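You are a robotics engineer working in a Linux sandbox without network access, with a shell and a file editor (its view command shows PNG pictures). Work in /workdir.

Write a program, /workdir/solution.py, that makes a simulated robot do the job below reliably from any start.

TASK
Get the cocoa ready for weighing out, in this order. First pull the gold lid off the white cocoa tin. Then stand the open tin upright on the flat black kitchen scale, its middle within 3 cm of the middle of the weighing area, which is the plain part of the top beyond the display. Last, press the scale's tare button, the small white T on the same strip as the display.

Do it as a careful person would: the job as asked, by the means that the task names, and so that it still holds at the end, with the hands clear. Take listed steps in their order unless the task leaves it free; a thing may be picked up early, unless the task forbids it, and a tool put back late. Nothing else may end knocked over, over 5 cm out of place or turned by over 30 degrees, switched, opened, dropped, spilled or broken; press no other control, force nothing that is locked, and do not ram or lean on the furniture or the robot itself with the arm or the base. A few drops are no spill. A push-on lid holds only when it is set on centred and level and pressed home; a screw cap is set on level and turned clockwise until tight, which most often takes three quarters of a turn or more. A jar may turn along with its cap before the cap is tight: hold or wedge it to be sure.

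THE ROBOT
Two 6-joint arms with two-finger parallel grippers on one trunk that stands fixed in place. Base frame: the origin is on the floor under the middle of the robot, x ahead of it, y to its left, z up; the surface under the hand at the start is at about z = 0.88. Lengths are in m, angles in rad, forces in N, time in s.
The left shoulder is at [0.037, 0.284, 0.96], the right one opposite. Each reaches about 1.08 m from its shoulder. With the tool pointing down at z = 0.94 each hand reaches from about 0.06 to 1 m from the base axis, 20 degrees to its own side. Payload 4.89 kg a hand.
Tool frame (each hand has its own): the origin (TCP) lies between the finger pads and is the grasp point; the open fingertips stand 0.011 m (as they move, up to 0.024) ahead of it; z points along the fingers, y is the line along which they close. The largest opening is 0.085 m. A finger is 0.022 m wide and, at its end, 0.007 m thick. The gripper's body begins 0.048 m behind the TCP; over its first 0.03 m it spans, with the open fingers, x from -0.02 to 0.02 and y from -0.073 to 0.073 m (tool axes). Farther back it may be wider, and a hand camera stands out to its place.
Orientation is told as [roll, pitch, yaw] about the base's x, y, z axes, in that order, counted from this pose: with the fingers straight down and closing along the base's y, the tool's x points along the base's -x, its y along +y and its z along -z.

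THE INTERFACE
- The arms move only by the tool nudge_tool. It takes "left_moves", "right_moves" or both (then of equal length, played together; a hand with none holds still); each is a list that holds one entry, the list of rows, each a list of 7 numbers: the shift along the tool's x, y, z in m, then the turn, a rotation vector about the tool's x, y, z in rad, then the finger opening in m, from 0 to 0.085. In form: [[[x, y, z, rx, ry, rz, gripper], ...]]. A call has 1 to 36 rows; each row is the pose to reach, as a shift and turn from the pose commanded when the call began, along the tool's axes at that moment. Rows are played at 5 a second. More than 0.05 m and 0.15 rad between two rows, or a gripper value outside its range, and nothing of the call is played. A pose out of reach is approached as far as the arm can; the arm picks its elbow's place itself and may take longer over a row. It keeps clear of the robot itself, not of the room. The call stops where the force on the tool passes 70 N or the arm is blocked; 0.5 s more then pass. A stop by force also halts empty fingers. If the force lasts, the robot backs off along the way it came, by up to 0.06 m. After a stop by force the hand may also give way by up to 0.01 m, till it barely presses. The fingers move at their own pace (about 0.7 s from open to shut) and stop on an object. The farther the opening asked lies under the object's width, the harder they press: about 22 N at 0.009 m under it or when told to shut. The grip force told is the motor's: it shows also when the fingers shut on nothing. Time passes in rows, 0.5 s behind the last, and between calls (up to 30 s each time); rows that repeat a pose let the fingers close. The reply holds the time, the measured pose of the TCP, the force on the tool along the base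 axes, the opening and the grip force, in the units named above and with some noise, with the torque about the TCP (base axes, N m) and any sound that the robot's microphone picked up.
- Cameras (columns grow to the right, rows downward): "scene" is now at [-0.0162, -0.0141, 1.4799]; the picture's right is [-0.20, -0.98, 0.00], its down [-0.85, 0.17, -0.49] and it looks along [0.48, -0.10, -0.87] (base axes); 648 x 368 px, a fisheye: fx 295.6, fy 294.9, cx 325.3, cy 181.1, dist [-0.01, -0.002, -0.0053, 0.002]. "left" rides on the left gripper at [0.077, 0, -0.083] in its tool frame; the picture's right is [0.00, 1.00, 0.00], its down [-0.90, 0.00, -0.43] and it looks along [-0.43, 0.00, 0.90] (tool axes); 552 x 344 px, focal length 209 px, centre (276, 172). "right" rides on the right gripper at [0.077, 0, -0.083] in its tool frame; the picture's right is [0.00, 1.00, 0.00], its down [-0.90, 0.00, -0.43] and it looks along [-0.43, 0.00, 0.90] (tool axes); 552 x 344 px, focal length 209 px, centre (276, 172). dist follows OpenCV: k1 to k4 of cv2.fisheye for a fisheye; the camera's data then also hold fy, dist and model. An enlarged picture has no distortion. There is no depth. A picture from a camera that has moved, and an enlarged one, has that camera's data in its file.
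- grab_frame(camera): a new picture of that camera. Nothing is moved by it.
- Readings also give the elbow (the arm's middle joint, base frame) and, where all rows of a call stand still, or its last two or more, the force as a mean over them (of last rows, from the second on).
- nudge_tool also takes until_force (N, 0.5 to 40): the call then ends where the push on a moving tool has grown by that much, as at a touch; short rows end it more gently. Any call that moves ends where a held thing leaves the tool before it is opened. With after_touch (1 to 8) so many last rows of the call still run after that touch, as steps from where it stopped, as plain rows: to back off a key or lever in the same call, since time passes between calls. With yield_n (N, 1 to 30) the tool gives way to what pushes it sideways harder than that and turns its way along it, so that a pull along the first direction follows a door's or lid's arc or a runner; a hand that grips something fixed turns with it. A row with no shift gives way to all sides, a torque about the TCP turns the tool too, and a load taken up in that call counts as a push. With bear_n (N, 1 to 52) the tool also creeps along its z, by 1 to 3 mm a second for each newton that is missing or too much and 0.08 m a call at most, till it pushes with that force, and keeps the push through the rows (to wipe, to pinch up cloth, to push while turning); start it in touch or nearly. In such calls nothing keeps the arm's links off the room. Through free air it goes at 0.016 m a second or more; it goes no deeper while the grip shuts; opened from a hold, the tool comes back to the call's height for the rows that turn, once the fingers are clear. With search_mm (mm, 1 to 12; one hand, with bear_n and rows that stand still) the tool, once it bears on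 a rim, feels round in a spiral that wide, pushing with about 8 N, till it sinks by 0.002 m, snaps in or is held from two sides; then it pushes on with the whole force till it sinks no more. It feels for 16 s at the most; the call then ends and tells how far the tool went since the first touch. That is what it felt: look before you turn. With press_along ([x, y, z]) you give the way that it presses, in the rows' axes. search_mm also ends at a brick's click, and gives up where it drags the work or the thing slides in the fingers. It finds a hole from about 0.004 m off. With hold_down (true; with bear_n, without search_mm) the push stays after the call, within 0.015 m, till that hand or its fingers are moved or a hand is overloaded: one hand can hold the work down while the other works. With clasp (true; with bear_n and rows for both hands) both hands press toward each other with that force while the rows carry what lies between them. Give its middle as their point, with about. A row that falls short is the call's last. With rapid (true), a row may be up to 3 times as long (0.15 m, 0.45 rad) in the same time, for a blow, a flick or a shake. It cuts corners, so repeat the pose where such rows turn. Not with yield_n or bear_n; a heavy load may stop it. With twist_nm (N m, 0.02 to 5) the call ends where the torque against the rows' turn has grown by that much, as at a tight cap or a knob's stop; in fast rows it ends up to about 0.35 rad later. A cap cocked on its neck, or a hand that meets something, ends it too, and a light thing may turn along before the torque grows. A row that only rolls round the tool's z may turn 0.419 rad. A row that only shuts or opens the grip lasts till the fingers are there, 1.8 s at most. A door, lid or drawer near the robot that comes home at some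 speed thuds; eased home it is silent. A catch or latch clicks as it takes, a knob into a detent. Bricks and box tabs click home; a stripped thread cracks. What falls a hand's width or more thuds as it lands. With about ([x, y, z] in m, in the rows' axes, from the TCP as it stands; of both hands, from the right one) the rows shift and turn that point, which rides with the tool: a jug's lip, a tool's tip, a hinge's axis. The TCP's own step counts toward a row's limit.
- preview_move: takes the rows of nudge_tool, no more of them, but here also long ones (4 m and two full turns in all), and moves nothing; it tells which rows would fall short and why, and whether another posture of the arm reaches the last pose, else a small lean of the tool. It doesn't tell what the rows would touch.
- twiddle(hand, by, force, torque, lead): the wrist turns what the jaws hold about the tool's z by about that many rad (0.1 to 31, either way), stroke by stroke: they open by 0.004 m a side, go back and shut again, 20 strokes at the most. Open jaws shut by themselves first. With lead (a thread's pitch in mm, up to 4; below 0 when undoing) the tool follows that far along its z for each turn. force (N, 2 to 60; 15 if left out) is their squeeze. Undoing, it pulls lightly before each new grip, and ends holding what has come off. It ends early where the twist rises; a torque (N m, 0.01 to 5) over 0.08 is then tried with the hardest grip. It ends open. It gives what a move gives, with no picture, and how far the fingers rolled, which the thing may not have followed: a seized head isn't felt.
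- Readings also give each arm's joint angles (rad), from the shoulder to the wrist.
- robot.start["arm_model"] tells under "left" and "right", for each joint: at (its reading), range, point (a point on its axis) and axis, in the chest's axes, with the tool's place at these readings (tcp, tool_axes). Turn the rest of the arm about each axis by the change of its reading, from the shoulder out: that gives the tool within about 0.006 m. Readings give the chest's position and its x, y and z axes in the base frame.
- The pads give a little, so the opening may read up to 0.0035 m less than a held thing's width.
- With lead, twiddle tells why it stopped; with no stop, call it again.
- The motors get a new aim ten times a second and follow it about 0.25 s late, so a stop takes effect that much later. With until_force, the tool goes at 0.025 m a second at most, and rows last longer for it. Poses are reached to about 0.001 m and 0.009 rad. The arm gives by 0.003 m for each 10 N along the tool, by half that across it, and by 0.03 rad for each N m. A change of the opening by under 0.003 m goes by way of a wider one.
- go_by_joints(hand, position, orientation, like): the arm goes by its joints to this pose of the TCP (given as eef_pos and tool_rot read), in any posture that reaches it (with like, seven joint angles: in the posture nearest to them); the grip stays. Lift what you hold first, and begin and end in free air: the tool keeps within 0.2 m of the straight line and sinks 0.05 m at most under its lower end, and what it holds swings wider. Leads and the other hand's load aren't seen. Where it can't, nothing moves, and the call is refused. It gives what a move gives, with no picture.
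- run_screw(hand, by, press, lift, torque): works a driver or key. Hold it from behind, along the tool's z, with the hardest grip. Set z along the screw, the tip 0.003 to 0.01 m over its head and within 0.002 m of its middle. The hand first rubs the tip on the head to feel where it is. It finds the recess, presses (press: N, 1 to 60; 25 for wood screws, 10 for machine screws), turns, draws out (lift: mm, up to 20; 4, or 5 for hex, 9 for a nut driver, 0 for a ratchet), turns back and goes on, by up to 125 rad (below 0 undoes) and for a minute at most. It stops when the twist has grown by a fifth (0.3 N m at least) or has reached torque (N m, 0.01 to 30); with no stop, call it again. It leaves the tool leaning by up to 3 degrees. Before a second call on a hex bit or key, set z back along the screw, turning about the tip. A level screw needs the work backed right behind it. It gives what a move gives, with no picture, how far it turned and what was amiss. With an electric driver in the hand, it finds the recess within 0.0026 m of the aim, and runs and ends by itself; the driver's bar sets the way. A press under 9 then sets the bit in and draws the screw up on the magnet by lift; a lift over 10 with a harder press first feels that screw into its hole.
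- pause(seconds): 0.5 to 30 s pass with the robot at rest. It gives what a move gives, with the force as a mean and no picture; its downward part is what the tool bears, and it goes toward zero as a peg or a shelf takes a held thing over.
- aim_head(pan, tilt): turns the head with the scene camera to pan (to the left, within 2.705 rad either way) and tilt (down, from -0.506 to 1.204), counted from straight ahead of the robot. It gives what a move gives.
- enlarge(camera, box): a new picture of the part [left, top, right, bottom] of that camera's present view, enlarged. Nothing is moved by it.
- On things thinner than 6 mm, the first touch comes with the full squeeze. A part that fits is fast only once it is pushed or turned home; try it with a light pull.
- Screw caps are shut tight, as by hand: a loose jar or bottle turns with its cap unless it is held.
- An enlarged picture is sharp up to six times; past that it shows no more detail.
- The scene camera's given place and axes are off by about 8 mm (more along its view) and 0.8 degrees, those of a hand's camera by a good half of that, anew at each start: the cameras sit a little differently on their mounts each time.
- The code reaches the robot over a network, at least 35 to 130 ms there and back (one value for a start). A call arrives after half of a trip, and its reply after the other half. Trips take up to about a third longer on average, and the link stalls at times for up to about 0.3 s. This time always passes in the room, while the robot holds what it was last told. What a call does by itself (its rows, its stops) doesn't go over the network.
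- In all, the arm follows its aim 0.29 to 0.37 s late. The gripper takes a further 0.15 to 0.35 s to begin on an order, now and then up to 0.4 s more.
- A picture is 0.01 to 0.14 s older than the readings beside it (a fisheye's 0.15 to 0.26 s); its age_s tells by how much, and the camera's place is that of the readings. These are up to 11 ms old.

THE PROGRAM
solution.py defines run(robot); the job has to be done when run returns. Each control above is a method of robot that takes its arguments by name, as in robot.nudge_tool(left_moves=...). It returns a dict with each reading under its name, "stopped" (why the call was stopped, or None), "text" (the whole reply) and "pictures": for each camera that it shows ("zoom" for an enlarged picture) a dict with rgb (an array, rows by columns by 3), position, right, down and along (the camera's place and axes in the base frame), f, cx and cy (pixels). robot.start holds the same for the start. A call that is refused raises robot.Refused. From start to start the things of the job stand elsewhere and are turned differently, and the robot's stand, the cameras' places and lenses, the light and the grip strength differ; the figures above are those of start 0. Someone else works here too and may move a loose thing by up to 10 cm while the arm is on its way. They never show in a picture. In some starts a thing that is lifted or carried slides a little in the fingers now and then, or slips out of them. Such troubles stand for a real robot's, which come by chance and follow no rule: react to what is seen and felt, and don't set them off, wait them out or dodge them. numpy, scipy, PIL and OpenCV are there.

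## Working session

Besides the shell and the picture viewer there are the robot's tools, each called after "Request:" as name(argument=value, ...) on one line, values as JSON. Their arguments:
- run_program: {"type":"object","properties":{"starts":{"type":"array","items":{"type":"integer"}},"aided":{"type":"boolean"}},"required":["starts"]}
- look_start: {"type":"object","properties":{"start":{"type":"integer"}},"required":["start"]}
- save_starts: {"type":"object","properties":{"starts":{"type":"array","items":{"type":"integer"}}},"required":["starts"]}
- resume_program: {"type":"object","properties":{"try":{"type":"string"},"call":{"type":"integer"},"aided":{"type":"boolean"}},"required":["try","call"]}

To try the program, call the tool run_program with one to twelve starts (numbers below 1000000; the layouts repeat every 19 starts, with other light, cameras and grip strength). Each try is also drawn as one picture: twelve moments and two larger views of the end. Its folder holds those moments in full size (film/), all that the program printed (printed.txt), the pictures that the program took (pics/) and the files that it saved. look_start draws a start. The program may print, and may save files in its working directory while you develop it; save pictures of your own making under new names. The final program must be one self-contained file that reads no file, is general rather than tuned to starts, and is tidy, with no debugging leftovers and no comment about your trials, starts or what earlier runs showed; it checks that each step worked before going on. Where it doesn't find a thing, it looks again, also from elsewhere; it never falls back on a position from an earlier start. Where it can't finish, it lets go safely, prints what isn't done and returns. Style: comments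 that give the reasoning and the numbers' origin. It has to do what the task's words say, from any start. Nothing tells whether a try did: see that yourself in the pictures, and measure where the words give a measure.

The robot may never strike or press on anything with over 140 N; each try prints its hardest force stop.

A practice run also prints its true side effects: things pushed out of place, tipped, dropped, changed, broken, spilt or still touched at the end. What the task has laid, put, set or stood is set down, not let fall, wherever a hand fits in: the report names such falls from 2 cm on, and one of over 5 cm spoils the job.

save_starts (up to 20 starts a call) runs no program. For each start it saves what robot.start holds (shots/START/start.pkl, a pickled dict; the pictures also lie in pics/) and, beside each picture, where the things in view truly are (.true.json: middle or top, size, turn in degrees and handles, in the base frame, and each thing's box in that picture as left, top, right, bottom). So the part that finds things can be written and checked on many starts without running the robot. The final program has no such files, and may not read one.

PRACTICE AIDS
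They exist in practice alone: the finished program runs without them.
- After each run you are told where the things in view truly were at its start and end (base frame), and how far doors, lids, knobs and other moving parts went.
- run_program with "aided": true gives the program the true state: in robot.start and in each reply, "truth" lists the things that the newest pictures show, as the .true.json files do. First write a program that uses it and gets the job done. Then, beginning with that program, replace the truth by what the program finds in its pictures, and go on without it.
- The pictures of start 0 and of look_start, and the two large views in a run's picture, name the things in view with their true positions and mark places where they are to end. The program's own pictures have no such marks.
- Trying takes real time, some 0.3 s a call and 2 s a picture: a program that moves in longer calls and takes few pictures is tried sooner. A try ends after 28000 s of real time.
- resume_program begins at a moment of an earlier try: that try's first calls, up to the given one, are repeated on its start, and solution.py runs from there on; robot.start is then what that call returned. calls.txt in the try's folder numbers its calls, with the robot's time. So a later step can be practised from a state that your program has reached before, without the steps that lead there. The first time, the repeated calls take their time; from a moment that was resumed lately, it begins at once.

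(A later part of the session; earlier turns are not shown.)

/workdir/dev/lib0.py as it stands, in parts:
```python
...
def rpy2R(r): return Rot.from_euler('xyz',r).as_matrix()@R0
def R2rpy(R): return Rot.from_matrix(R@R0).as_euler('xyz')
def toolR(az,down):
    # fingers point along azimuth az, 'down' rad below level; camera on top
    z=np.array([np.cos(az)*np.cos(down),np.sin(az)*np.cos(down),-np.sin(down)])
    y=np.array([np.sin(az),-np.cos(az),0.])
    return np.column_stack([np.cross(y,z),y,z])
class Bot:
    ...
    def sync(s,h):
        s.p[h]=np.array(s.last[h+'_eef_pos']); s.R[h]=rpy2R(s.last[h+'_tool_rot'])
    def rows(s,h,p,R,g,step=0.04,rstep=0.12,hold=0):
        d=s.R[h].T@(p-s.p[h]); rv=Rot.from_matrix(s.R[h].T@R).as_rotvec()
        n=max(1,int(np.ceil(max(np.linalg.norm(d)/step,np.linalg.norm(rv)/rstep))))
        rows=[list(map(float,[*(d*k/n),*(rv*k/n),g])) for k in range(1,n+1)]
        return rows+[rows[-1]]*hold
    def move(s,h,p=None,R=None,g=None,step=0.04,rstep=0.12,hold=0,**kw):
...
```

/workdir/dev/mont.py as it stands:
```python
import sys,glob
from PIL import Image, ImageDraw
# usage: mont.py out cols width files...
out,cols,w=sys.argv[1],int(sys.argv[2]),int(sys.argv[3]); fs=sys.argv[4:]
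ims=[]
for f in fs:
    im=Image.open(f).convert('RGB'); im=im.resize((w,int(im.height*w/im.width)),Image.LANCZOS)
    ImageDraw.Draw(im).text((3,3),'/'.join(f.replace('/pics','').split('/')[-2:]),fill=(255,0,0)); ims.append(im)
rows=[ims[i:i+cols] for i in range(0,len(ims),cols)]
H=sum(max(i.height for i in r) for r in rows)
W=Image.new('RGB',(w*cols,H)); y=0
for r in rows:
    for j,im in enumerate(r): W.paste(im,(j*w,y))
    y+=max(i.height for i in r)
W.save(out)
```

```bash
cd /workdir; cat dev/lib0.py > solution.py; cat >> solution.py <<'EOF'
def run(robot):
    b=Bot(robot)
    def show(h):
        l=b.last
        print(' ',h[0],'t',l['time'],l[h+'_eef_pos'],'F',l[h+'_ft_force'],'gap',l[h+'_finger_gap'],'gf',l[h+'_gripper_force'],l['stopped'] or '',[x for x in l['text'].split('\n') if 'heard' in x] or '')
    b.show=show
    T={}
    def look(cam,tag=''):
        r=robot.grab_frame(camera=cam)
        for t in r['truth']: T[t['name']]=t
        print('LOOK',tag,cam,[(n,T[n].get('centre'),T[n].get('tilt')) for n in('cocoa tin','lid','kitchen scale') if n in T])
    tinp=lambda:np.array(T['cocoa tin']['centre'][:2]+[0])
    Z=np.array([0,0,1.])
    robot.aim_head(pan=0.0,tilt=0.8)
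    look('scene')
    tin=tinp()
    az=np.clip(np.arctan2(tin[1]-0.42,tin[0]-0.06)+0.35,-0.75,-0.33)
    RL=toolR(az,np.radians(8)); u=np.array([np.cos(az),np.sin(az),0])
    RR=rpy2R([0,0,az+np.pi])
    if tin[1]>-0.1: b.move('left',[0.5,0.33,1.2])
    for yaw,off,z in((0,0.07,1.17),((az+np.pi)/2,0.02,1.12),(az+np.pi,0.07,1.09)):
        R=rpy2R([0,0,yaw]); b.move('right',tinp()-off*R[:,0]+z*Z,R,hold=1); look('right','cal')
    b.move('right',tinp()+0.03*u+1.12*Z,RR)
    stage=tinp()-0.11*u+1.06*Z
    b.last=robot.go_by_joints(hand='left',position=list(stage),orientation=list(R2rpy(RL)),like=[0.6,0.1,0,2.0,0.6,-1.6,0]); b.sync('left'); b.show('left')
    look('right','staged')
    b.move('left',tinp()-0.09*u+0.94*Z,RL); look('right','pre'); look('left')
    b.move('left',tinp()-0.05*u+0.94*Z,RL); look('right','pre2')
    b.move('left',tinp()+0.94*Z,RL,step=0.015)
    b.move('left',g=0.0,hold=1); look('right','held')
    tin=tinp()
    b.move('right',tin+0.035*u+1.03*Z)
    b.move('right',tin+0.035*u+1.006*Z,step=0.01)
    b.move('right',tin+0.019*u+1.006*Z,step=0.01)
    b.move('right',g=0.0,hold=1)
    b.move('right',b.p['right']+0.03*Z,step=0.003); look('left','pulled')
    spot=np.array([T['kitchen scale pan']['top'][0]-0.27,tin[1]-0.17,0])
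    b.move('right',spot+0.019*u+1.036*Z,step=0.025)
    b.move('right',spot+0.019*u+0.91*Z,step=0.025)
    b.move('right',spot+0.019*u+0.885*Z,step=0.004,until_force=3)
    b.move('right',g=0.085,hold=1)
    b.move('right',b.p['right']+0.02*u+0.003*Z)
    b.move('right',b.p['right']+0.2*Z); look('right','lid down')
    R=rpy2R([0,0,0])
    pan=np.array(T['kitchen scale pan']['top'])
    b.move('right',[pan[0]-0.05,pan[1]-0.06,1.12],R,hold=1); look('right','scale')
    b.move('right',[pan[0]-0.05,pan[1]-0.22,1.15],R,hold=1); look('right','scale2')
    pan=np.array(T['kitchen scale pan']['top'])
    r=robot.pause(seconds=1); print('F before',r['left_ft_force'])
    b.move('left',b.p['left']+0.035*Z,step=0.01,hold=3); look('left','lifted')
    R2=toolR(-0.35,np.radians(8)); u2=np.array([np.cos(-0.35),np.sin(-0.35),0])
    b.move('left',[pan[0]-0.2,pan[1],0.975],R2,step=0.02,hold=3); look('left','carry')
    b.move('left',[pan[0],pan[1],0.975],R2,step=0.02,hold=3); look('left','over'); look('right'); look('scene')
    b.move('left',[pan[0],pan[1],0.945],R2,step=0.003,until_force=4)
    b.move('left',g=0.085,hold=1)
    b.move('left',b.p['left']-0.1*u2,step=0.015); look('left','placed')
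    b.move('left',b.p['left']-0.15*u2+[0,0.08,0.08])
    b.move('right',[pan[0]-0.05,pan[1]-0.06,1.12],R,hold=1); look('right','placed')
    btn=np.array(T['kitchen scale tare button']['centre'])*[1,1,0]
    b.move('right',btn+1.06*Z,R,g=0.0)
    b.move('right',btn+0.94*Z,R,hold=1); look('right','over button')
    b.move('right',btn+0.91*Z,R,step=0.003,until_force=6)
    print(b.last['text'])
    b.move('right',btn+0.98*Z,R,hold=1); look('right','pressed')
    b.move('right',btn+1.1*Z,R,hold=1); look('right','end')
EOF
```

```text
(no output)
```

Request:
run_program(starts=[0,3], aided=true)

```text
start 0: the program ran to its end; ended at 80 s after 60 calls; force stops 0; side effects: none; picture: runs/006_start0/film.png
truly, at the start (base frame, m): cocoa tin middle [0.488, -0.166, 0.943], turned -83.0 degrees; kitchen scale pan top [0.768, 0.135, 0.898], turned -90.0 degrees; kitchen scale tare button middle [0.664, 0.08, 0.899], slid to -0.0 (shut 0.0, open 0.002); lid middle [0.488, -0.166, 1.0], turned -83.0 degrees; microwave power dial middle [0.741, 0.326, 1.074], turned to 180.0 degrees (shut 0.0, open 180.0); mug middle [0.73, -0.3, 0.927], turned 180.0 degrees; microwave timer dial middle [0.741, 0.326, 0.977], turned to 0.0 degrees (shut 0.0, open 300.0); used plate middle [0.72, -0.125, 0.89], turned -90.0 degrees; kitchen scale middle [0.75, 0.135, 0.889], turned -90.0 degrees; worn sponge middle [0.832, -0.315, 0.892]; dish brush middle [0.778, -0.405, 0.9], turned 0.0 degrees; tea towel middle [0.563, 0.47, 0.883], its own corners [[0.449, 0.303, 0.881], [0.454, 0.305, 0.883], [0.453, 0.311, 0.884], [0.453, 0.316, 0.886]], 27% lying open; teapot lid middle [0.925, -0.194, 1.009], turned -90.0 degrees; top drawer middle [0.612, -0.149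, 0.761], slid to 0.0 (shut 0.0, open 0.475); teapot middle [0.925, -0.19, 0.939], turned -90.0 degrees; used cup middle [0.845, -0.005, 0.92], turned 70.0 degrees
truly, at the end (base frame, m): cocoa tin middle [0.768, 0.134, 0.961], turned -69.0 degrees; kitchen scale pan top [0.768, 0.135, 0.898], turned -90.0 degrees; kitchen scale tare button middle [0.664, 0.08, 0.899], slid to -0.0 (shut 0.0, open 0.002); crumb middle [0.536, 0.208, 0.883], turned -75.0 degrees; crumb middle [0.509, 0.181, 0.883], turned -59.0 degrees; crumb middle [0.533, 0.172, 0.883], turned -4.0 degrees; microwave power dial middle [0.741, 0.326, 1.074], turned to 180.0 degrees (shut 0.0, open 180.0); crumb middle [0.544, 0.158, 0.883], turned -23.0 degrees; crumb middle [0.524, 0.154, 0.882], turned 20.0 degrees; microwave timer dial middle [0.741, 0.326, 0.977], turned to 0.0 degrees (shut 0.0, open 300.0); crumb middle [0.532, 0.139, 0.883], turned -66.0 degrees; tea towel middle [0.563, 0.47, 0.883], its own corners [[0.449, 0.303, 0.881], [0.454, 0.305, 0.883], [0.453, 0.311, 0.884], [0.453, 0.316, 0.886]], 27% lying open; kitchen scale middle [0.75, 0.135, 0.889], turned -90.0 degrees; crumb middle [0.542, 0.107, 0.882], turned 77.0 degrees; used cup middle [0.845, -0.005, 0.92], turned 70.0 degrees; used plate middle [0.72, -0.125, 0.89], turned -90.0 degrees
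truly, parts that move: kitchen scale tare button slides from 0 (shut) to 2 (open) mm: -0 at the start, -0 to 1.5 on the way, -0 at the end; microwave power dial turns from 0 (shut) to 180 (open) degrees: 180 at the start, 180 to 180 on the way, 180 at the end; microwave timer dial turns from 0 (shut) to 300 (open) degrees: 0 at the start, 0 to 0 on the way, 0 at the end; top drawer slides from 0 (shut) to 475 (open) mm: 0 at the start, 0 to 0 on the way, 0 at the end; microwave door turns from 0 (shut) to 100 (open) degrees: 0 at the start, 0 to 0 on the way, 0 at the end; second drawer slides from 0 (shut) to 475 (open) mm: 0 at the start, 0 to 0 on the way, 0 at the end; kettle lid turns from 0 (shut) to 82 (open) degrees: -0 at the start, -0 to -0 on the way, -0 at the end; kettle switch turns from 0 (shut) to 14 (open) degrees: 0 at the start, 0 to 0 on the way, 0 at the end
[0.8, -0.1, 0.8] gap 0.0852 gf 0.0  
  l t 66.9 [0.675, 0.1688, 0.9583] F [0.2, -0.2, 0.1] gap 0.0852 gf 0.0  
LOOK placed left [('cocoa tin', [0.768, 0.134, 0.961], 0), ('lid', [0.497, -0.335, 0.889], 0), ('kitchen scale', [0.75, 0.135, 0.889], 0)]
  l t 68.9 [0.5344, 0.3006, 1.0383] F [0.5, 0.9, -0.6] gap 0.0852 gf 0.1  
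  r t 70.8 [0.714, 0.0675, 1.1199] F [0.7, -0.3, 0.7] gap 0.085 gf 0.1  
LOOK placed right [('cocoa tin', [0.768, 0.134, 0.961], 0), ('lid', [0.497, -0.335, 0.889], 0), ('kitchen scale', [0.75, 0.135, 0.889], 0)]
  r t 72.2 [0.6593, 0.0697, 1.0602] F [-0.3, -0.5, -0.6] gap 0.0001 gf 17.7  
  r t 73.9 [0.6597, 0.0702, 0.9392] F [0.2, 0.3, -0.3] gap 0.0001 gf 17.9  
LOOK over button right [('cocoa tin', [0.768, 0.134, 0.961], 0), ('lid', [0.497, -0.335, 0.889], 0), ('kitchen scale', [0.75, 0.135, 0.889], 0)]
  r t 76.4 [0.6606, 0.0707, 0.9226] F [-0.3, 0.3, 1.6] gap 0.0001 gf 18.5 stopped in row 9 (right hand): the force on the tool changed by as much as was asked; the commanded pose now lies on the row's line, as far along as the tool got ['heard: click']
time: 76.4
left_eef_pos: [0.534, 0.3001, 1.0387]
left_tool_rot: [0.011, 1.43, 2.801]
left_ft_force: [0.7, -0.2, 0.4]
left_torque: [0.04, -0.01, -0.02]
left_finger_gap: 0.0852
left_gripper_force: 0.1
left_joint angles: [-0.41, -0.248, 0.0, 2.356, 0.346, -0.82, -0.131]
left_elbow: [-0.0334, 0.3718, 1.3721]
right_eef_pos: [0.6606, 0.0707, 0.9226]
right_tool_rot: [0.002, -0.002, 0.033]
right_ft_force: [-0.3, 0.3, 1.6]
right_torque: [0.0, -0.02, -0.01]
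right_finger_gap: 0.0001
right_gripper_force: 18.5
right_joint angles: [0.511, 0.742, 0.0, 1.112, 1.855, 1.571, 0.478]
right_elbow: [0.3091, -0.2739, 1.2756]
right joints allow a turn about the tool's z of: [2.443, -3.491]
chest position: [0.0, -0.0, 0.96]
chest axes: [[1.0, 0.0, 0.0], [0.0, 1.0, 0.0], [0.0, 0.0, 1.0]]
head pan, tilt: [-0.002, 0.799]
heard: click
stopped in row 9 (right hand): the force on the tool changed by as much as was asked; the commanded pose now lies on the row's line, as far along as the tool got
  r t 77.7 [0.6641, 0.0805, 0.9798] F [0.2, -0.1, -0.2] gap 0.0001 gf 17.6  
LOOK pressed right [('cocoa tin', [0.768, 0.134, 0.961], 0), ('lid', [0.497, -0.335, 0.889], 0), ('kitchen scale', [0.75, 0.135, 0.889], 0)]
  r t 79.5 [0.6638, 0.0806, 1.099] F [0.1, -0.2, 0.3] gap 0.0001 gf 18.2  
LOOK end right [('cocoa tin', [0.768, 0.134, 0.961], 0), ('lid', [0.497, -0.335, 0.889], 0), ('kitchen scale', [0.75, 0.135, 0.889], 0)]

start 3: the program ran to its end; ended at 74 s after 61 calls; force stops 0; side effects: none; picture: runs/006_start3/film.png
truly, at the start (base frame, m): cocoa tin middle [0.493, 0.092, 0.943], turned -151.0 degrees; kitchen scale pan top [0.818, 0.185, 0.898], turned -90.0 degrees; kitchen scale tare button middle [0.714, 0.13, 0.899], slid to -0.0 (shut 0.0, open 0.002); lid middle [0.493, 0.092, 1.0], turned -151.0 degrees; microwave power dial middle [0.79, 0.376, 1.074], turned to 180.0 degrees (shut 0.0, open 180.0); used plate middle [0.77, -0.075, 0.89], turned -90.0 degrees; mug middle [0.78, -0.25, 0.927], turned 180.0 degrees; microwave timer dial middle [0.79, 0.376, 0.977], turned to 0.0 degrees (shut 0.0, open 300.0); tea towel middle [0.613, 0.52, 0.883], its own corners [[0.499, 0.353, 0.881], [0.504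, 0.355, 0.883], [0.503, 0.362, 0.884], [0.503, 0.366, 0.886]], 27% lying open; top drawer middle [0.662, -0.099, 0.761], slid to 0.0 (shut 0.0, open 0.475); worn sponge middle [0.882, -0.265, 0.892]; used cup middle [0.895, 0.045, 0.92], turned 70.0 degrees
truly, at the end (base frame, m): cocoa tin middle [0.817, 0.186, 0.961], turned -147.0 degrees; kitchen scale pan top [0.818, 0.185, 0.898], turned -90.0 degrees; kitchen scale tare button middle [0.714, 0.13, 0.899], slid to -0.0 (shut 0.0, open 0.002); crumb middle [0.586, 0.258, 0.883], turned -75.0 degrees; kitchen scale middle [0.8, 0.185, 0.889], turned -90.0 degrees; crumb middle [0.583, 0.222, 0.883], turned -4.0 degrees; crumb middle [0.614, 0.187, 0.882], turned 83.0 degrees; microwave power dial middle [0.79, 0.376, 1.074], turned to 180.0 degrees (shut 0.0, open 180.0); crumb middle [0.594, 0.208, 0.883], turned -23.0 degrees; crumb middle [0.574, 0.204, 0.882], turned 20.0 degrees; crumb middle [0.591, 0.158, 0.882], turned 77.0 degrees; microwave timer dial middle [0.79, 0.376, 0.977], turned to 0.0 degrees (shut 0.0, open 300.0); crumb middle [0.582, 0.189, 0.883], turned -66.0 degrees; tea towel middle [0.613, 0.52, 0.883], its own corners [[0.499, 0.353, 0.881], [0.504, 0.355, 0.883], [0.503, 0.362, 0.884], [0.503, 0.366, 0.886]], 27% lying open; used cup middle [0.895, 0.045, 0.92], turned 70.0 degrees; used plate middle [0.77, -0.075, 0.89], turned -90.0 degrees
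truly, parts that move: kitchen scale tare button slides from 0 (shut) to 2 (open) mm: -0 at the start, -0 to -0 on the way, -0 at the end; microwave power dial turns from 0 (shut) to 180 (open) degrees: 180 at the start, 180 to 180 on the way, 180 at the end; microwave timer dial turns from 0 (shut) to 300 (open) degrees: 0 at the start, 0 to 0 on the way, 0 at the end; top drawer slides from 0 (shut) to 475 (open) mm: 0 at the start, 0 to 0 on the way, 0 at the end; second drawer slides from 0 (shut) to 475 (open) mm: 0 at the start, 0 to 0 on the way, 0 at the end; kettle switch turns from 0 (shut) to 14 (open) degrees: 0 at the start, 0 to 0 on the way, 0 at the end; kettle lid turns from 0 (shut) to 82 (open) degrees: -0 at the start, -0 to -0 on the way, -0 at the end; microwave door turns from 0 (shut) to 100 (open) degrees: 0 at the start, 0 to 0 on the way, 0 at the end
 [0.8172, 0.1859, 0.9609] F [-0.2, 0.0, -0.4] gap 0.0852 gf 0.0  
  l t 62.5 [0.7257, 0.221, 0.9599] F [-0.2, -0.2, 0.0] gap 0.0852 gf 0.1  
LOOK placed left [('cocoa tin', [0.817, 0.186, 0.961], 0), ('lid', [0.547, -0.078, 0.889], 0), ('kitchen scale', [0.8, 0.185, 0.889], 0)]
  l t 64.4 [0.5811, 0.3521, 1.0415] F [0.8, -0.5, 0.2] gap 0.0852 gf 0.0  
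  r t 66.3 [0.6465, 0.1786, 1.0922] F [0.4, -0.3, -0.1] gap 0.0854 gf 0.0  
LOOK placed right [('cocoa tin', [0.817, 0.186, 0.961], 0), ('lid', [0.547, -0.078, 0.889], 0), ('kitchen scale', [0.8, 0.185, 0.889], 0)]
  r t 67.6 [0.5992, 0.1471, 1.0306] F [1.2, -0.8, 0.0] gap 0.0002 gf 27.3  
  r t 69.3 [0.6011, 0.1508, 0.911] F [-0.3, -0.7, 0.1] gap 0.0002 gf 26.6  
LOOK over button right [('cocoa tin', [0.817, 0.186, 0.961], 0), ('lid', [0.547, -0.078, 0.889], 0), ('kitchen scale', [0.8, 0.185, 0.889], 0)]
  r t 70.9 [0.6008, 0.1513, 0.9041] F [0.5, 0.2, 0.3] gap 0.0002 gf 27.0 stopped in row 5 (right hand): the force on the tool changed by as much as was asked; the commanded pose now lies on the row's line, as far along as the tool got 
time: 70.9
left_eef_pos: [0.5808, 0.3523, 1.0412]
left_tool_rot: [-0.012, 1.431, 2.789]
left_ft_force: [1.3, -0.2, -0.9]
left_torque: [0.0, 0.04, -0.04]
left_finger_gap: 0.0852
left_gripper_force: 0.0
left_joint angles: [-0.513, -0.112, 0.0, 2.248, 0.354, -0.73, -0.159]
left_elbow: [0.0232, 0.3905, 1.3831]
right_eef_pos: [0.6008, 0.1513, 0.9041]
right_tool_rot: [-0.004, -0.014, 0.635]
right_ft_force: [0.5, 0.2, 0.3]
right_torque: [0.0, 0.04, 0.01]
right_finger_gap: 0.0002
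right_gripper_force: 27.0
right_joint angles: [0.642, 0.778, 0.0, 1.1, 1.89, 1.574, 0.007]
right_elbow: [0.2967, -0.2344, 1.2625]
right joints allow a turn about the tool's z of: [2.967, -2.967]
chest position: [-0.0002, -0.0002, 0.96]
chest axes: [[1.0, 0.0, 0.0], [0.0, 1.0, 0.0], [0.0, 0.0, 1.0]]
head pan, tilt: [0.0, 0.799]
stopped in row 5 (right hand): the force on the tool changed by as much as was asked; the commanded pose now lies on the row's line, as far along as the tool got
  r t 72.9 [0.7123, 0.1266, 0.9789] F [-0.4, -0.3, -0.4] gap 0.0002 gf 27.4  
LOOK pressed right [('cocoa tin', [0.817, 0.186, 0.961], 0), ('lid', [0.547, -0.078, 0.889], 0), ('kitchen scale', [0.8, 0.185, 0.889], 0)]
  r t 74.2 [0.7147, 0.1284, 1.0598] F [-0.5, 1.0, -0.5] gap 0.0002 gf 27.1  
LOOK end right [('cocoa tin', [0.817, 0.186, 0.961], 0), ('lid', [0.547, -0.078, 0.889], 0), ('kitchen scale', [0.8, 0.185, 0.889], 0)]
```

```bash
cd /workdir; grep -v '^left_\|^right_\|^chest' runs/006_start3/printed.txt | cut -c1-250 | sed "s/'cocoa tin'/tin/; s/'kitchen scale'/sc/" | head -56; grep -v '^left_\|^right_\|^chest\|LOOK' runs/006_start0/printed.txt | cut -c1-150 | head -32
```

```text
LOOK  scene [(tin, [0.493, 0.092, 0.943], 0), ('lid', [0.493, 0.092, 1.0], 0)]
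  l t 2.3 [0.4995, 0.3297, 1.2002] F [-0.2, 0.6, -0.5] gap 0.0852 gf 0.0  
  r t 4.3 [0.5616, 0.0906, 1.1701] F [0.5, 0.1, 0.8] gap 0.0851 gf 0.1  
LOOK cal right [(tin, [0.493, 0.092, 0.943], 0), ('lid', [0.493, 0.092, 1.0], 0), (sc, [0.8, 0.185, 0.889], 0)]
  r t 7.6 [0.4963, 0.1122, 1.1202] F [0.3, -0.6, -0.8] gap 0.0851 gf 0.1  
LOOK cal right [(tin, [0.493, 0.092, 0.943], 0), ('lid', [0.493, 0.092, 1.0], 0), (sc, [0.8, 0.185, 0.889], 0)]
  r t 10.9 [0.428, 0.1148, 1.0907] F [0.0, -0.1, -0.2] gap 0.0851 gf 0.1  
LOOK cal right [(tin, [0.493, 0.092, 0.943], 0), ('lid', [0.493, 0.092, 1.0], 0), (sc, [0.8, 0.185, 0.889], 0)]
  r t 12.2 [0.5229, 0.0835, 1.1193] F [0.5, -0.1, -0.5] gap 0.0851 gf 0.1  
  l t 16.7 [0.3887, 0.1277, 1.0601] F [-0.9, 0.3, -0.3] gap 0.0852 gf 0.0  
LOOK staged right [(tin, [0.493, 0.092, 0.943], 0), ('lid', [0.493, 0.092, 1.0], 0), (sc, [0.8, 0.185, 0.889], 0)]
  l t 18.3 [0.409, 0.1202, 0.9405] F [-0.2, 0.6, -0.1] gap 0.0852 gf 0.1  
LOOK pre right [(tin, [0.493, 0.092, 0.943], 0), ('lid', [0.493, 0.092, 1.0], 0), (sc, [0.8, 0.185, 0.889], 0)]
LOOK  left [(tin, [0.493, 0.092, 0.943], 0), ('lid', [0.493, 0.092, 1.0], 0), (sc, [0.8, 0.185, 0.889], 0)]
  l t 19.4 [0.4476, 0.1084, 0.9399] F [0.7, -0.2, 0.1] gap 0.0852 gf 0.0  
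LOOK pre2 right [(tin, [0.493, 0.092, 0.943], 0), ('lid', [0.493, 0.092, 1.0], 0), (sc, [0.8, 0.185, 0.889], 0)]
  l t 20.9 [0.4921, 0.0908, 0.9407] F [0.1, -0.2, -0.1] gap 0.0852 gf 0.0  
  l t 22.9 [0.4919, 0.091, 0.9408] F [0.5, 0.1, 0.1] gap 0.0771 gf 33.6  
LOOK held right [(tin, [0.493, 0.091, 0.943], 0), ('lid', [0.493, 0.091, 1.0], 0), (sc, [0.8, 0.185, 0.889], 0)]
  r t 24.2 [0.5242, 0.0784, 1.0297] F [-0.5, 0.9, 1.1] gap 0.0851 gf 0.0  
  r t 25.5 [0.5253, 0.0801, 1.0067] F [0.1, 0.0, -0.7] gap 0.0851 gf 0.0  
  r t 26.5 [0.5118, 0.0844, 1.0074] F [-0.8, 0.7, 0.3] gap 0.0851 gf 0.0  
  r t 28.5 [0.5117, 0.0844, 1.0079] F [0.8, -0.3, 0.7] gap 0.0823 gf 33.8  
  r t 31.4 [0.5115, 0.0844, 1.036] F [-0.4, -0.2, -0.1] gap 0.0823 gf 34.1  ['heard: pop']
LOOK pulled left [(tin, [0.493, 0.091, 0.943], 0), ('lid', [0.493, 0.091, 1.028], 0), (sc, [0.8, 0.185, 0.889], 0)]
  r t 33.7 [0.5655, -0.0846, 1.0348] F [0.4, 0.0, 0.0] gap 0.0823 gf 33.5  
  r t 35.5 [0.5642, -0.0835, 0.9092] F [-0.3, 0.5, -0.3] gap 0.0823 gf 33.5  
  r t 37.2 [0.566, -0.0848, 0.8964] F [0.6, -0.4, 0.9] gap 0.0823 gf 34.0 stopped in row 6 (right hand): the force on the tool changed by as much as was asked; the commanded pose now lies on the row's line, as far along as the tool got 
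  r t 38.7 [0.566, -0.0848, 0.8965] F [-0.8, -0.2, 0.0] gap 0.0854 gf 0.2  
  r t 39.5 [0.5849, -0.0921, 0.8993] F [0.3, 0.0, 0.7] gap 0.0854 gf 0.1  
  r t 41.1 [0.5881, -0.0933, 1.0977] F [-0.3, 0.4, -1.5] gap 0.0854 gf 0.0  
LOOK lid down right [(tin, [0.493, 0.091, 0.943], 0), ('lid', [0.547, -0.078, 0.889], 0), (sc, [0.8, 0.185, 0.889], 0)]
  r t 45.6 [0.7233, 0.074, 1.1148] F [0.4, -0.5, -0.1] gap 0.0854 gf 0.1  
LOOK scale right [(tin, [0.493, 0.091, 0.943], 0), ('lid', [0.547, -0.078, 0.889], 0), (sc, [0.8, 0.185, 0.889], 0)]
  r t 46.7 [0.7404, 0.0478, 1.121] F [-0.4, -0.1, -0.3] gap 0.0854 gf 0.2  
LOOK scale2 right [(tin, [0.493, 0.091, 0.943], 0), ('lid', [0.547, -0.078, 0.889], 0), (sc, [0.8, 0.185, 0.889], 0)]
F before [0.7, -0.1, -0.5]
  l t 50.3 [0.4919, 0.0912, 0.9755] F [-0.1, 0.6, -3.3] gap 0.0771 gf 33.4  
LOOK lifted left [(tin, [0.493, 0.091, 0.978], 0), ('lid', [0.547, -0.078, 0.889], 0), (sc, [0.8, 0.185, 0.889], 0)]
  l t 53.2 [0.6167, 0.1862, 0.9755] F [0.3, 0.1, -3.1] gap 0.0771 gf 33.8  
LOOK carry left [(tin, [0.618, 0.186, 0.978], 0), ('lid', [0.547, -0.078, 0.889], 0), (sc, [0.8, 0.185, 0.889], 0)]
  l t 56.7 [0.8134, 0.1859, 0.977] F [-0.4, 0.3, -2.6] gap 0.0769 gf 31.5  
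LOOK over left [(tin, [0.814, 0.186, 0.977], 0), ('lid', [0.547, -0.078, 0.889], 0), (sc, [0.8, 0.185, 0.889], 0)]
LOOK  right [(tin, [0.814, 0.186, 0.977], 0), ('lid', [0.547, -0.078, 0.889], 0), (sc, [0.8, 0.185, 0.889], 0)]
LOOK  scene [(tin, [0.814, 0.186, 0.977], 0), ('lid', [0.547, -0.078, 0.889], 0), (sc, [0.8, 0.185, 0.889], 0)]
  l t 59.1 [0.8172, 0.1859, 0.9609] F [-0.6, 0.3, 0.3] gap 0.0769 gf 31.6 stopped in row 8 (left hand): the force on the tool changed by as much as was asked; the commanded pose now lies on the row's line, as far along as the tool got 
  l t 60.5 [0.8172, 0.1859, 0.9609] F [-0.2, 0.0, -0.4] gap 0.0852 gf 0.0  
  l t 62.5 [0.7257, 0.221, 0.9599] F [-0.2, -0.2, 0.0] gap 0.0852 gf 0.1  
LOOK placed left [(tin, [0.817, 0.186, 0.961], 0), ('lid', [0.547, -0.078, 0.889], 0), (sc, [0.8, 0.185, 0.889], 0)]
  l t 64.4 [0.5811, 0.3521, 1.0415] F [0.8, -0.5, 0.2] gap 0.0852 gf 0.0  
  r t 66.3 [0.6465, 0.1786, 1.0922] F [0.4, -0.3, -0.1] gap 0.0854 gf 0.0  
LOOK placed right [(tin, [0.817, 0.186, 0.961], 0), ('lid', [0.547, -0.078, 0.889], 0), (sc, [0.8, 0.185, 0.889], 0)]
  r t 67.6 [0.5992, 0.1471, 1.0306] F [1.2, -0.8, 0.0] gap 0.0002 gf 27.3  
  r t 69.3 [0.6011, 0.1508, 0.911] F [-0.3, -0.7, 0.1] gap 0.0002 gf 26.6  
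LOOK over button right [(tin, [0.817, 0.186, 0.961], 0), ('lid', [0.547, -0.078, 0.889], 0), (sc, [0.8, 0.185, 0.889], 0)]
  r t 70.9 [0.6008, 0.1513, 0.9041] F [0.5, 0.2, 0.3] gap 0.0002 gf 27.0 stopped in row 5 (right hand): the force on the tool changed by as much as was asked; the commanded pose now lies on the row's line, as far along as the tool got 
  r t 2.9 [0.5575, -0.1656, 1.1698] F [0.1, 0.1, -0.7] gap 0.0852 gf 0.1  
  r t 6.3 [0.4943, -0.1473, 1.1197] F [-0.3, 0.3, 0.2] gap 0.0852 gf 0.0  
  r t 9.6 [0.4299, -0.1272, 1.0894] F [-0.5, 0.4, 0.0] gap 0.0852 gf 0.2  
  r t 11.0 [0.5138, -0.1831, 1.1197] F [0.0, -1.2, -0.6] gap 0.0852 gf 0.0  
  l t 15.8 [0.397, -0.1046, 1.0597] F [0.6, 0.0, 0.2] gap 0.0852 gf 0.1  
  l t 17.6 [0.4133, -0.1154, 0.9401] F [0.0, 0.4, -0.4] gap 0.0852 gf 0.0  
  l t 18.7 [0.4471, -0.1382, 0.941] F [0.7, -0.5, 0.7] gap 0.0852 gf 0.1  
  l t 20.3 [0.4885, -0.1659, 0.9407] F [-0.2, 0.8, 0.2] gap 0.0852 gf 0.0  
  l t 22.6 [0.4883, -0.1662, 0.9407] F [-0.5, 0.2, 0.1] gap 0.077 gf 21.7  
  r t 24.0 [0.5175, -0.1852, 1.0303] F [0.1, -0.3, 0.1] gap 0.0852 gf 0.0  
  r t 25.3 [0.5177, -0.1853, 1.0056] F [-0.2, 0.8, -0.3] gap 0.0852 gf 0.1  
  r t 26.4 [0.5043, -0.177, 1.0057] F [-0.3, 0.7, -0.5] gap 0.0852 gf 0.0  
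  r t 28.6 [0.5041, -0.177, 1.006] F [0.0, 0.4, 0.1] gap 0.0823 gf 21.6  
  r t 31.5 [0.5038, -0.1763, 1.0358] F [-0.5, 0.4, -0.4] gap 0.0823 gf 22.2  ['heard: pop']
  r t 33.8 [0.5133, -0.3475, 1.0364] F [0.3, 0.3, 0.1] gap 0.0823 gf 21.4  
  r t 35.7 [0.5132, -0.3465, 0.9101] F [-0.8, -0.7, -1.0] gap 0.0823 gf 21.8  
  r t 37.6 [0.5145, -0.3463, 0.8944] F [0.0, -0.9, -0.7] gap 0.0823 gf 22.0 stopped in row 7 (right hand): the force on the tool changed by as much as
  r t 38.9 [0.5137, -0.3465, 0.8945] F [-0.5, -0.1, -0.2] gap 0.085 gf 0.1  
  r t 39.8 [0.53, -0.3577, 0.8976] F [0.6, -0.4, -0.3] gap 0.085 gf 0.1  
  r t 41.5 [0.5317, -0.3577, 1.099] F [0.2, -0.1, -1.1] gap 0.085 gf 0.0  
  r t 46.8 [0.714, 0.069, 1.1195] F [-0.5, 0.2, 0.2] gap 0.085 gf 0.1  
  r t 48.8 [0.7202, -0.0925, 1.1502] F [0.5, 0.3, 0.4] gap 0.085 gf 0.1  
F before [-0.3, -1.7, -0.1]
  l t 52.6 [0.4883, -0.166, 0.976] F [-0.5, -0.1, -3.9] gap 0.077 gf 21.7  
  l t 57.2 [0.5687, 0.135, 0.9752] F [0.1, -0.2, -3.3] gap 0.077 gf 22.3  
  l t 60.6 [0.7686, 0.1352, 0.9755] F [-0.1, 0.0, -4.1] gap 0.077 gf 22.1  
  l t 63.3 [0.7686, 0.1344, 0.9586] F [-0.7, 0.6, -1.4] gap 0.077 gf 21.5 stopped in row 9 (left hand): the force on the tool changed by as much as wa
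  l t 64.8 [0.7686, 0.1344, 0.9586] F [0.8, -0.1, 0.8] gap 0.0852 gf 0.0  
  l t 66.9 [0.675, 0.1688, 0.9583] F [0.2, -0.2, 0.1] gap 0.0852 gf 0.0  
  l t 68.9 [0.5344, 0.3006, 1.0383] F [0.5, 0.9, -0.6] gap 0.0852 gf 0.1  
  r t 70.8 [0.714, 0.0675, 1.1199] F [0.7, -0.3, 0.7] gap 0.085 gf 0.1  
  r t 72.2 [0.6593, 0.0697, 1.0602] F [-0.3, -0.5, -0.6] gap 0.0001 gf 17.7  
```

```bash
cd /workdir; python3 dev/mont.py /tmp/m.png 4 400 $(ls runs/006_start0/pics/*.png | grep -v '000_\|002_')
```

```text
(no output)
```

View /tmp/m.png

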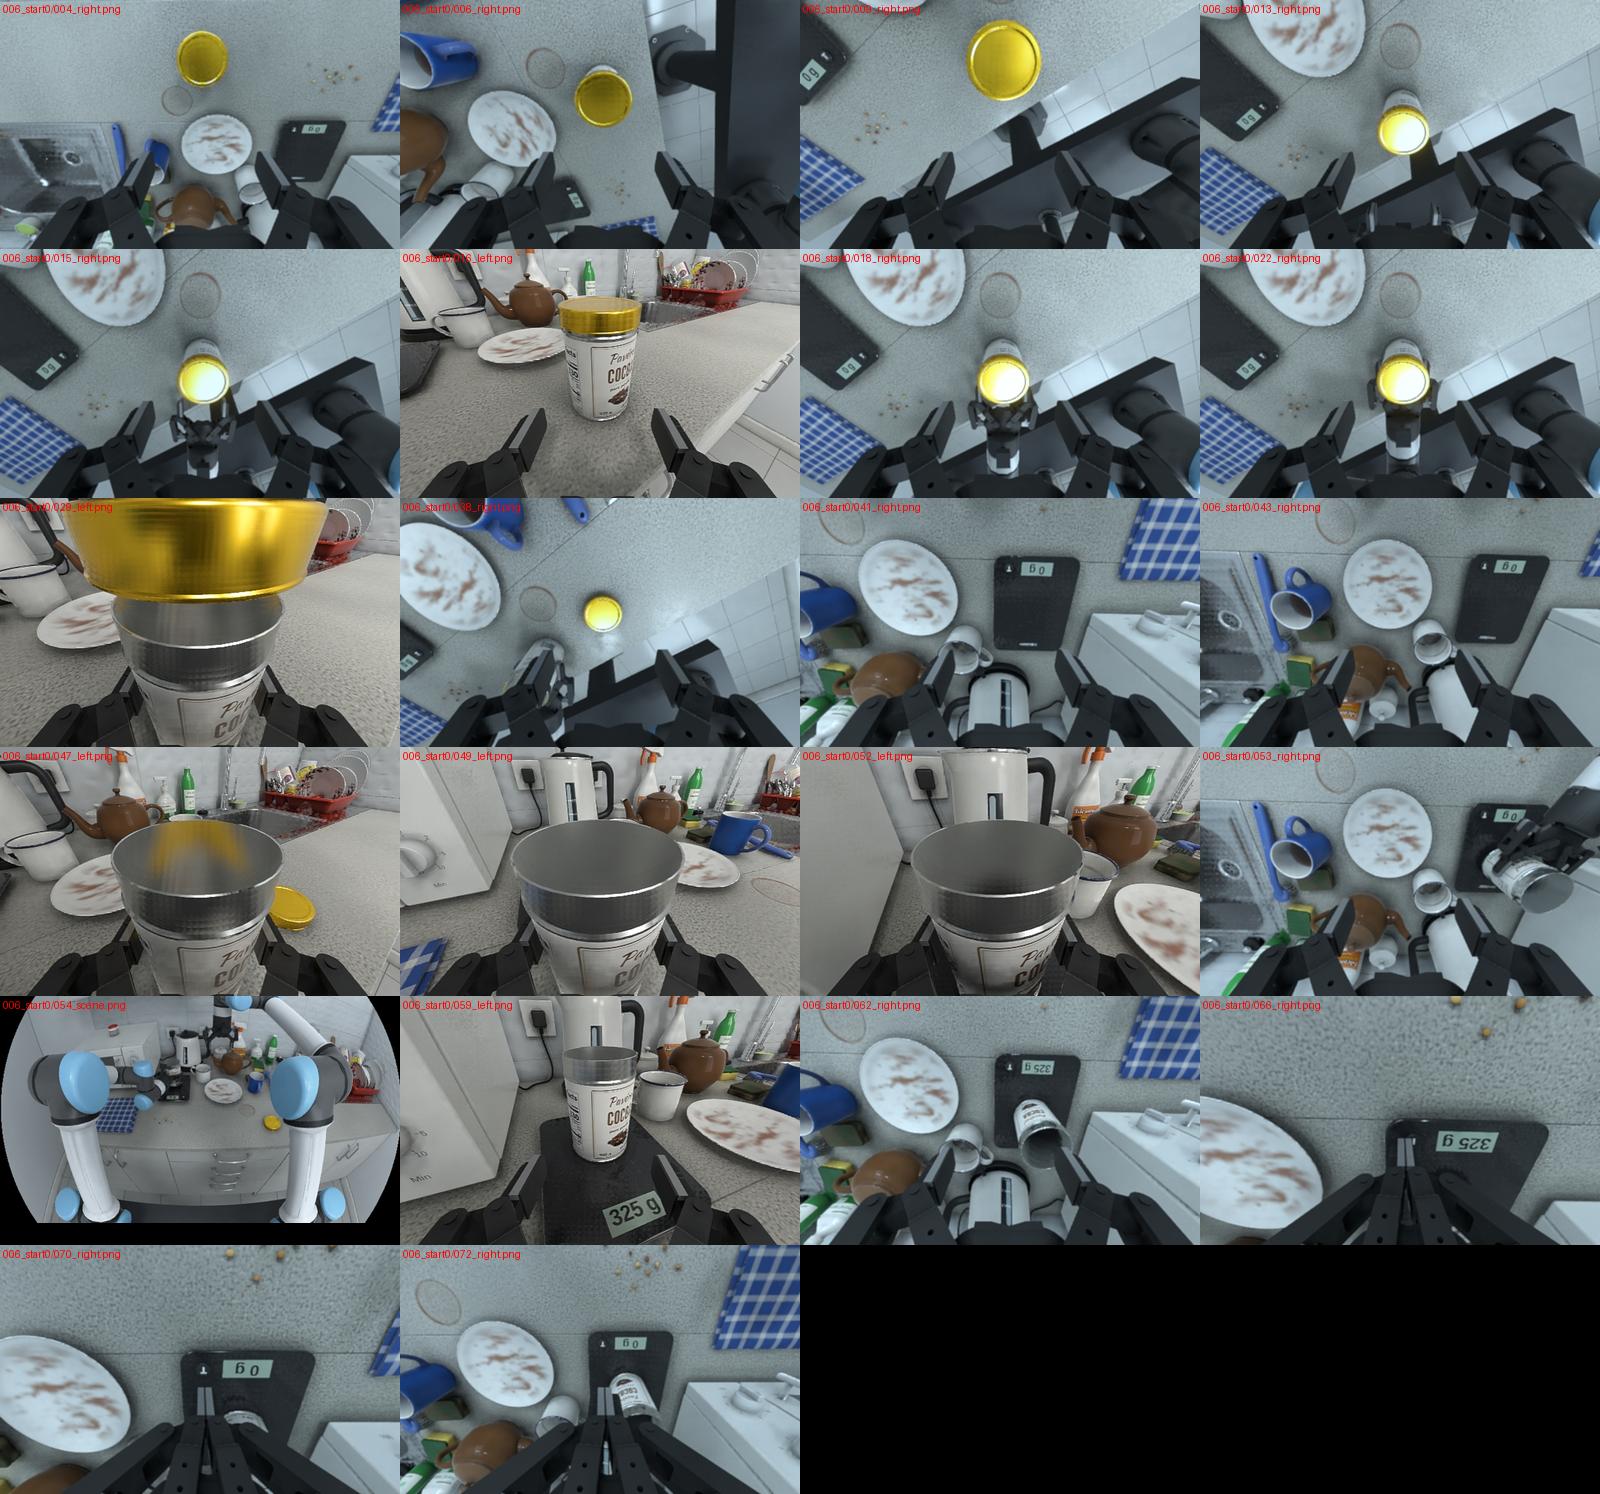

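```bash
cd /workdir; sed -n 28,36p runs/006_start3/calls.txt; cat dev/lib0.py > solution.py; cat >> solution.py <<'EOF'
def run(robot):
    b=Bot(robot); b.show=lambda h:None
    R=rpy2R([0,0,0]); p=np.array([0.768,0.125,1.12])
    print(robot.preview_move(right_moves=[b.rows('right',p,R,0.085)])['text'])
    for k in range(2):
        b.sync('right')
        r=b.move('right',p,R,hold=1)
        print([l for l in r['text'].split('\n') if not l.startswith(('left_','chest','head'))], r['stopped'])
EOF
```

```text
28 35.5 s nudge_tool
29 37.2 s nudge_tool
30 38.7 s nudge_tool
31 39.5 s nudge_tool
32 41.1 s nudge_tool
33 41.2 s grab_frame
34 45.6 s nudge_tool
35 45.7 s grab_frame
36 46.7 s nudge_tool
```

Request:
resume_program(try="006_start3", call=33)

```text
start 3: the program ran to its end; ended at 47 s after 3 calls; force stops 0; side effects: cocoa tin is still touched; picture: runs/007_start3/film.png
truly, at the start (base frame, m): cocoa tin middle [0.493, 0.092, 0.943], turned -151.0 degrees; kitchen scale pan top [0.818, 0.185, 0.898], turned -90.0 degrees; kitchen scale tare button middle [0.714, 0.13, 0.899], slid to -0.0 (shut 0.0, open 0.002); lid middle [0.493, 0.092, 1.0], turned -151.0 degrees; microwave power dial middle [0.79, 0.376, 1.074], turned to 180.0 degrees (shut 0.0, open 180.0); used plate middle [0.77, -0.075, 0.89], turned -90.0 degrees; mug middle [0.78, -0.25, 0.927], turned 180.0 degrees; microwave timer dial middle [0.79, 0.376, 0.977], turned to 0.0 degrees (shut 0.0, open 300.0); tea towel middle [0.613, 0.52, 0.883], its own corners [[0.499, 0.353, 0.881], [0.504, 0.355, 0.883], [0.503, 0.362, 0.884], [0.503, 0.366, 0.886]], 27% lying open; top drawer middle [0.662, -0.099, 0.761], slid to 0.0 (shut 0.0, open 0.475); worn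 sponge middle [0.882, -0.265, 0.892]; used cup middle [0.895, 0.045, 0.92], turned 70.0 degrees
truly, at the end (base frame, m): cocoa tin middle [0.493, 0.091, 0.943], turned -151.0 degrees; kitchen scale pan top [0.818, 0.185, 0.898], turned -90.0 degrees; kitchen scale tare button middle [0.714, 0.13, 0.899], slid to -0.0 (shut 0.0, open 0.002); crumb middle [0.574, 0.204, 0.882], turned 20.0 degrees; lid middle [0.547, -0.078, 0.889], turned -151.0 degrees; kitchen scale middle [0.8, 0.185, 0.889], turned -90.0 degrees; used cup middle [0.895, 0.045, 0.92], turned 70.0 degrees; used plate middle [0.77, -0.075, 0.89], turned -90.0 degrees; microwave power dial middle [0.79, 0.376, 1.074], turned to 180.0 degrees (shut 0.0, open 180.0); top drawer middle [0.662, -0.099, 0.761], slid to 0.0 (shut 0.0, open 0.475); microwave timer dial middle [0.79, 0.376, 0.977], turned to 0.0 degrees (shut 0.0, open 300.0); teapot lid middle [0.975, -0.144, 1.009], turned -90.0 degrees; kettle middle [1.05, 0.087, 0.994], turned -90.0 degrees; teapot middle [0.975, -0.14, 0.939], turned -90.0 degrees; mug middle [0.78, -0.25, 0.927], turned 180.0 degrees; kettle base middle [1.05, 0.118, 0.891], turned -90.0 degrees
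truly, parts that move: kitchen scale tare button slides from 0 (shut) to 2 (open) mm: -0 at the start, -0 to -0 on the way, -0 at the end; microwave power dial turns from 0 (shut) to 180 (open) degrees: 180 at the start, 180 to 180 on the way, 180 at the end; microwave timer dial turns from 0 (shut) to 300 (open) degrees: 0 at the start, 0 to 0 on the way, 0 at the end; top drawer slides from 0 (shut) to 475 (open) mm: 0 at the start, 0 to 0 on the way, 0 at the end; second drawer slides from 0 (shut) to 475 (open) mm: 0 at the start, 0 to 0 on the way, 0 at the end; third drawer slides from 0 (shut) to 475 (open) mm: 0 at the start, 0 to 0 on the way, 0 at the end; kettle lid turns from 0 (shut) to 82 (open) degrees: -0 at the start, -0 to -0 on the way, -0 at the end
right hand would fall short: row 19, 20, 21, 22, 23, 24 (row 19: joint 3 at its end (1 is at the shoulder); short by 0.008 m and 0.052 rad; no clear posture reaches the last pose from here; it does with the tool turned by [0.367, -0.367, 0.0] rad about the base axes)
['time: 45.9', 'right_eef_pos: [0.7212, 0.0758, 1.1164]', 'right_tool_rot: [-0.003, -0.009, 0.64]', 'right_ft_force: [0.3, 0.8, 0.1]', 'right_torque: [-0.02, 0.02, 0.01]', 'right_finger_gap: 0.0851', 'right_gripper_force: 0.0', 'right_joint angles: [0.482, 1.031, 0.0, 0.066, 1.105, 1.573, -0.159]', 'right_elbow: [0.3811, -0.2451, 1.1771]', 'right hand out of reach, approached as far as the arm can: row 19 (row 19: joint 3 at its end (1 is at the shoulder); short by 0.006 m and 0.052 rad)', "right joints allow a turn about the tool's z of: [3.142, -2.793]"] None
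['time: 46.7', 'right_eef_pos: [0.7219, 0.077, 1.1165]', 'right_tool_rot: [0.005, -0.014, 0.623]', 'right_ft_force: [-0.8, 0.0, 0.4]', 'right_torque: [-0.03, 0.03, 0.0]', 'right_finger_gap: 0.0851', 'right_gripper_force: 0.0', 'right_joint angles: [0.48, 1.03, 0.0, 0.07, 1.112, 1.564, -0.143]', 'right_elbow: [0.3796, -0.2461, 1.1788]', 'right hand out of reach, approached as far as the arm can: row 1 (row 1: joint 3 at its end (1 is at the shoulder); short by 0.011 m and 0.087 rad)', "right joints allow a turn about the tool's z of: [3.142, -2.793]"] None
```

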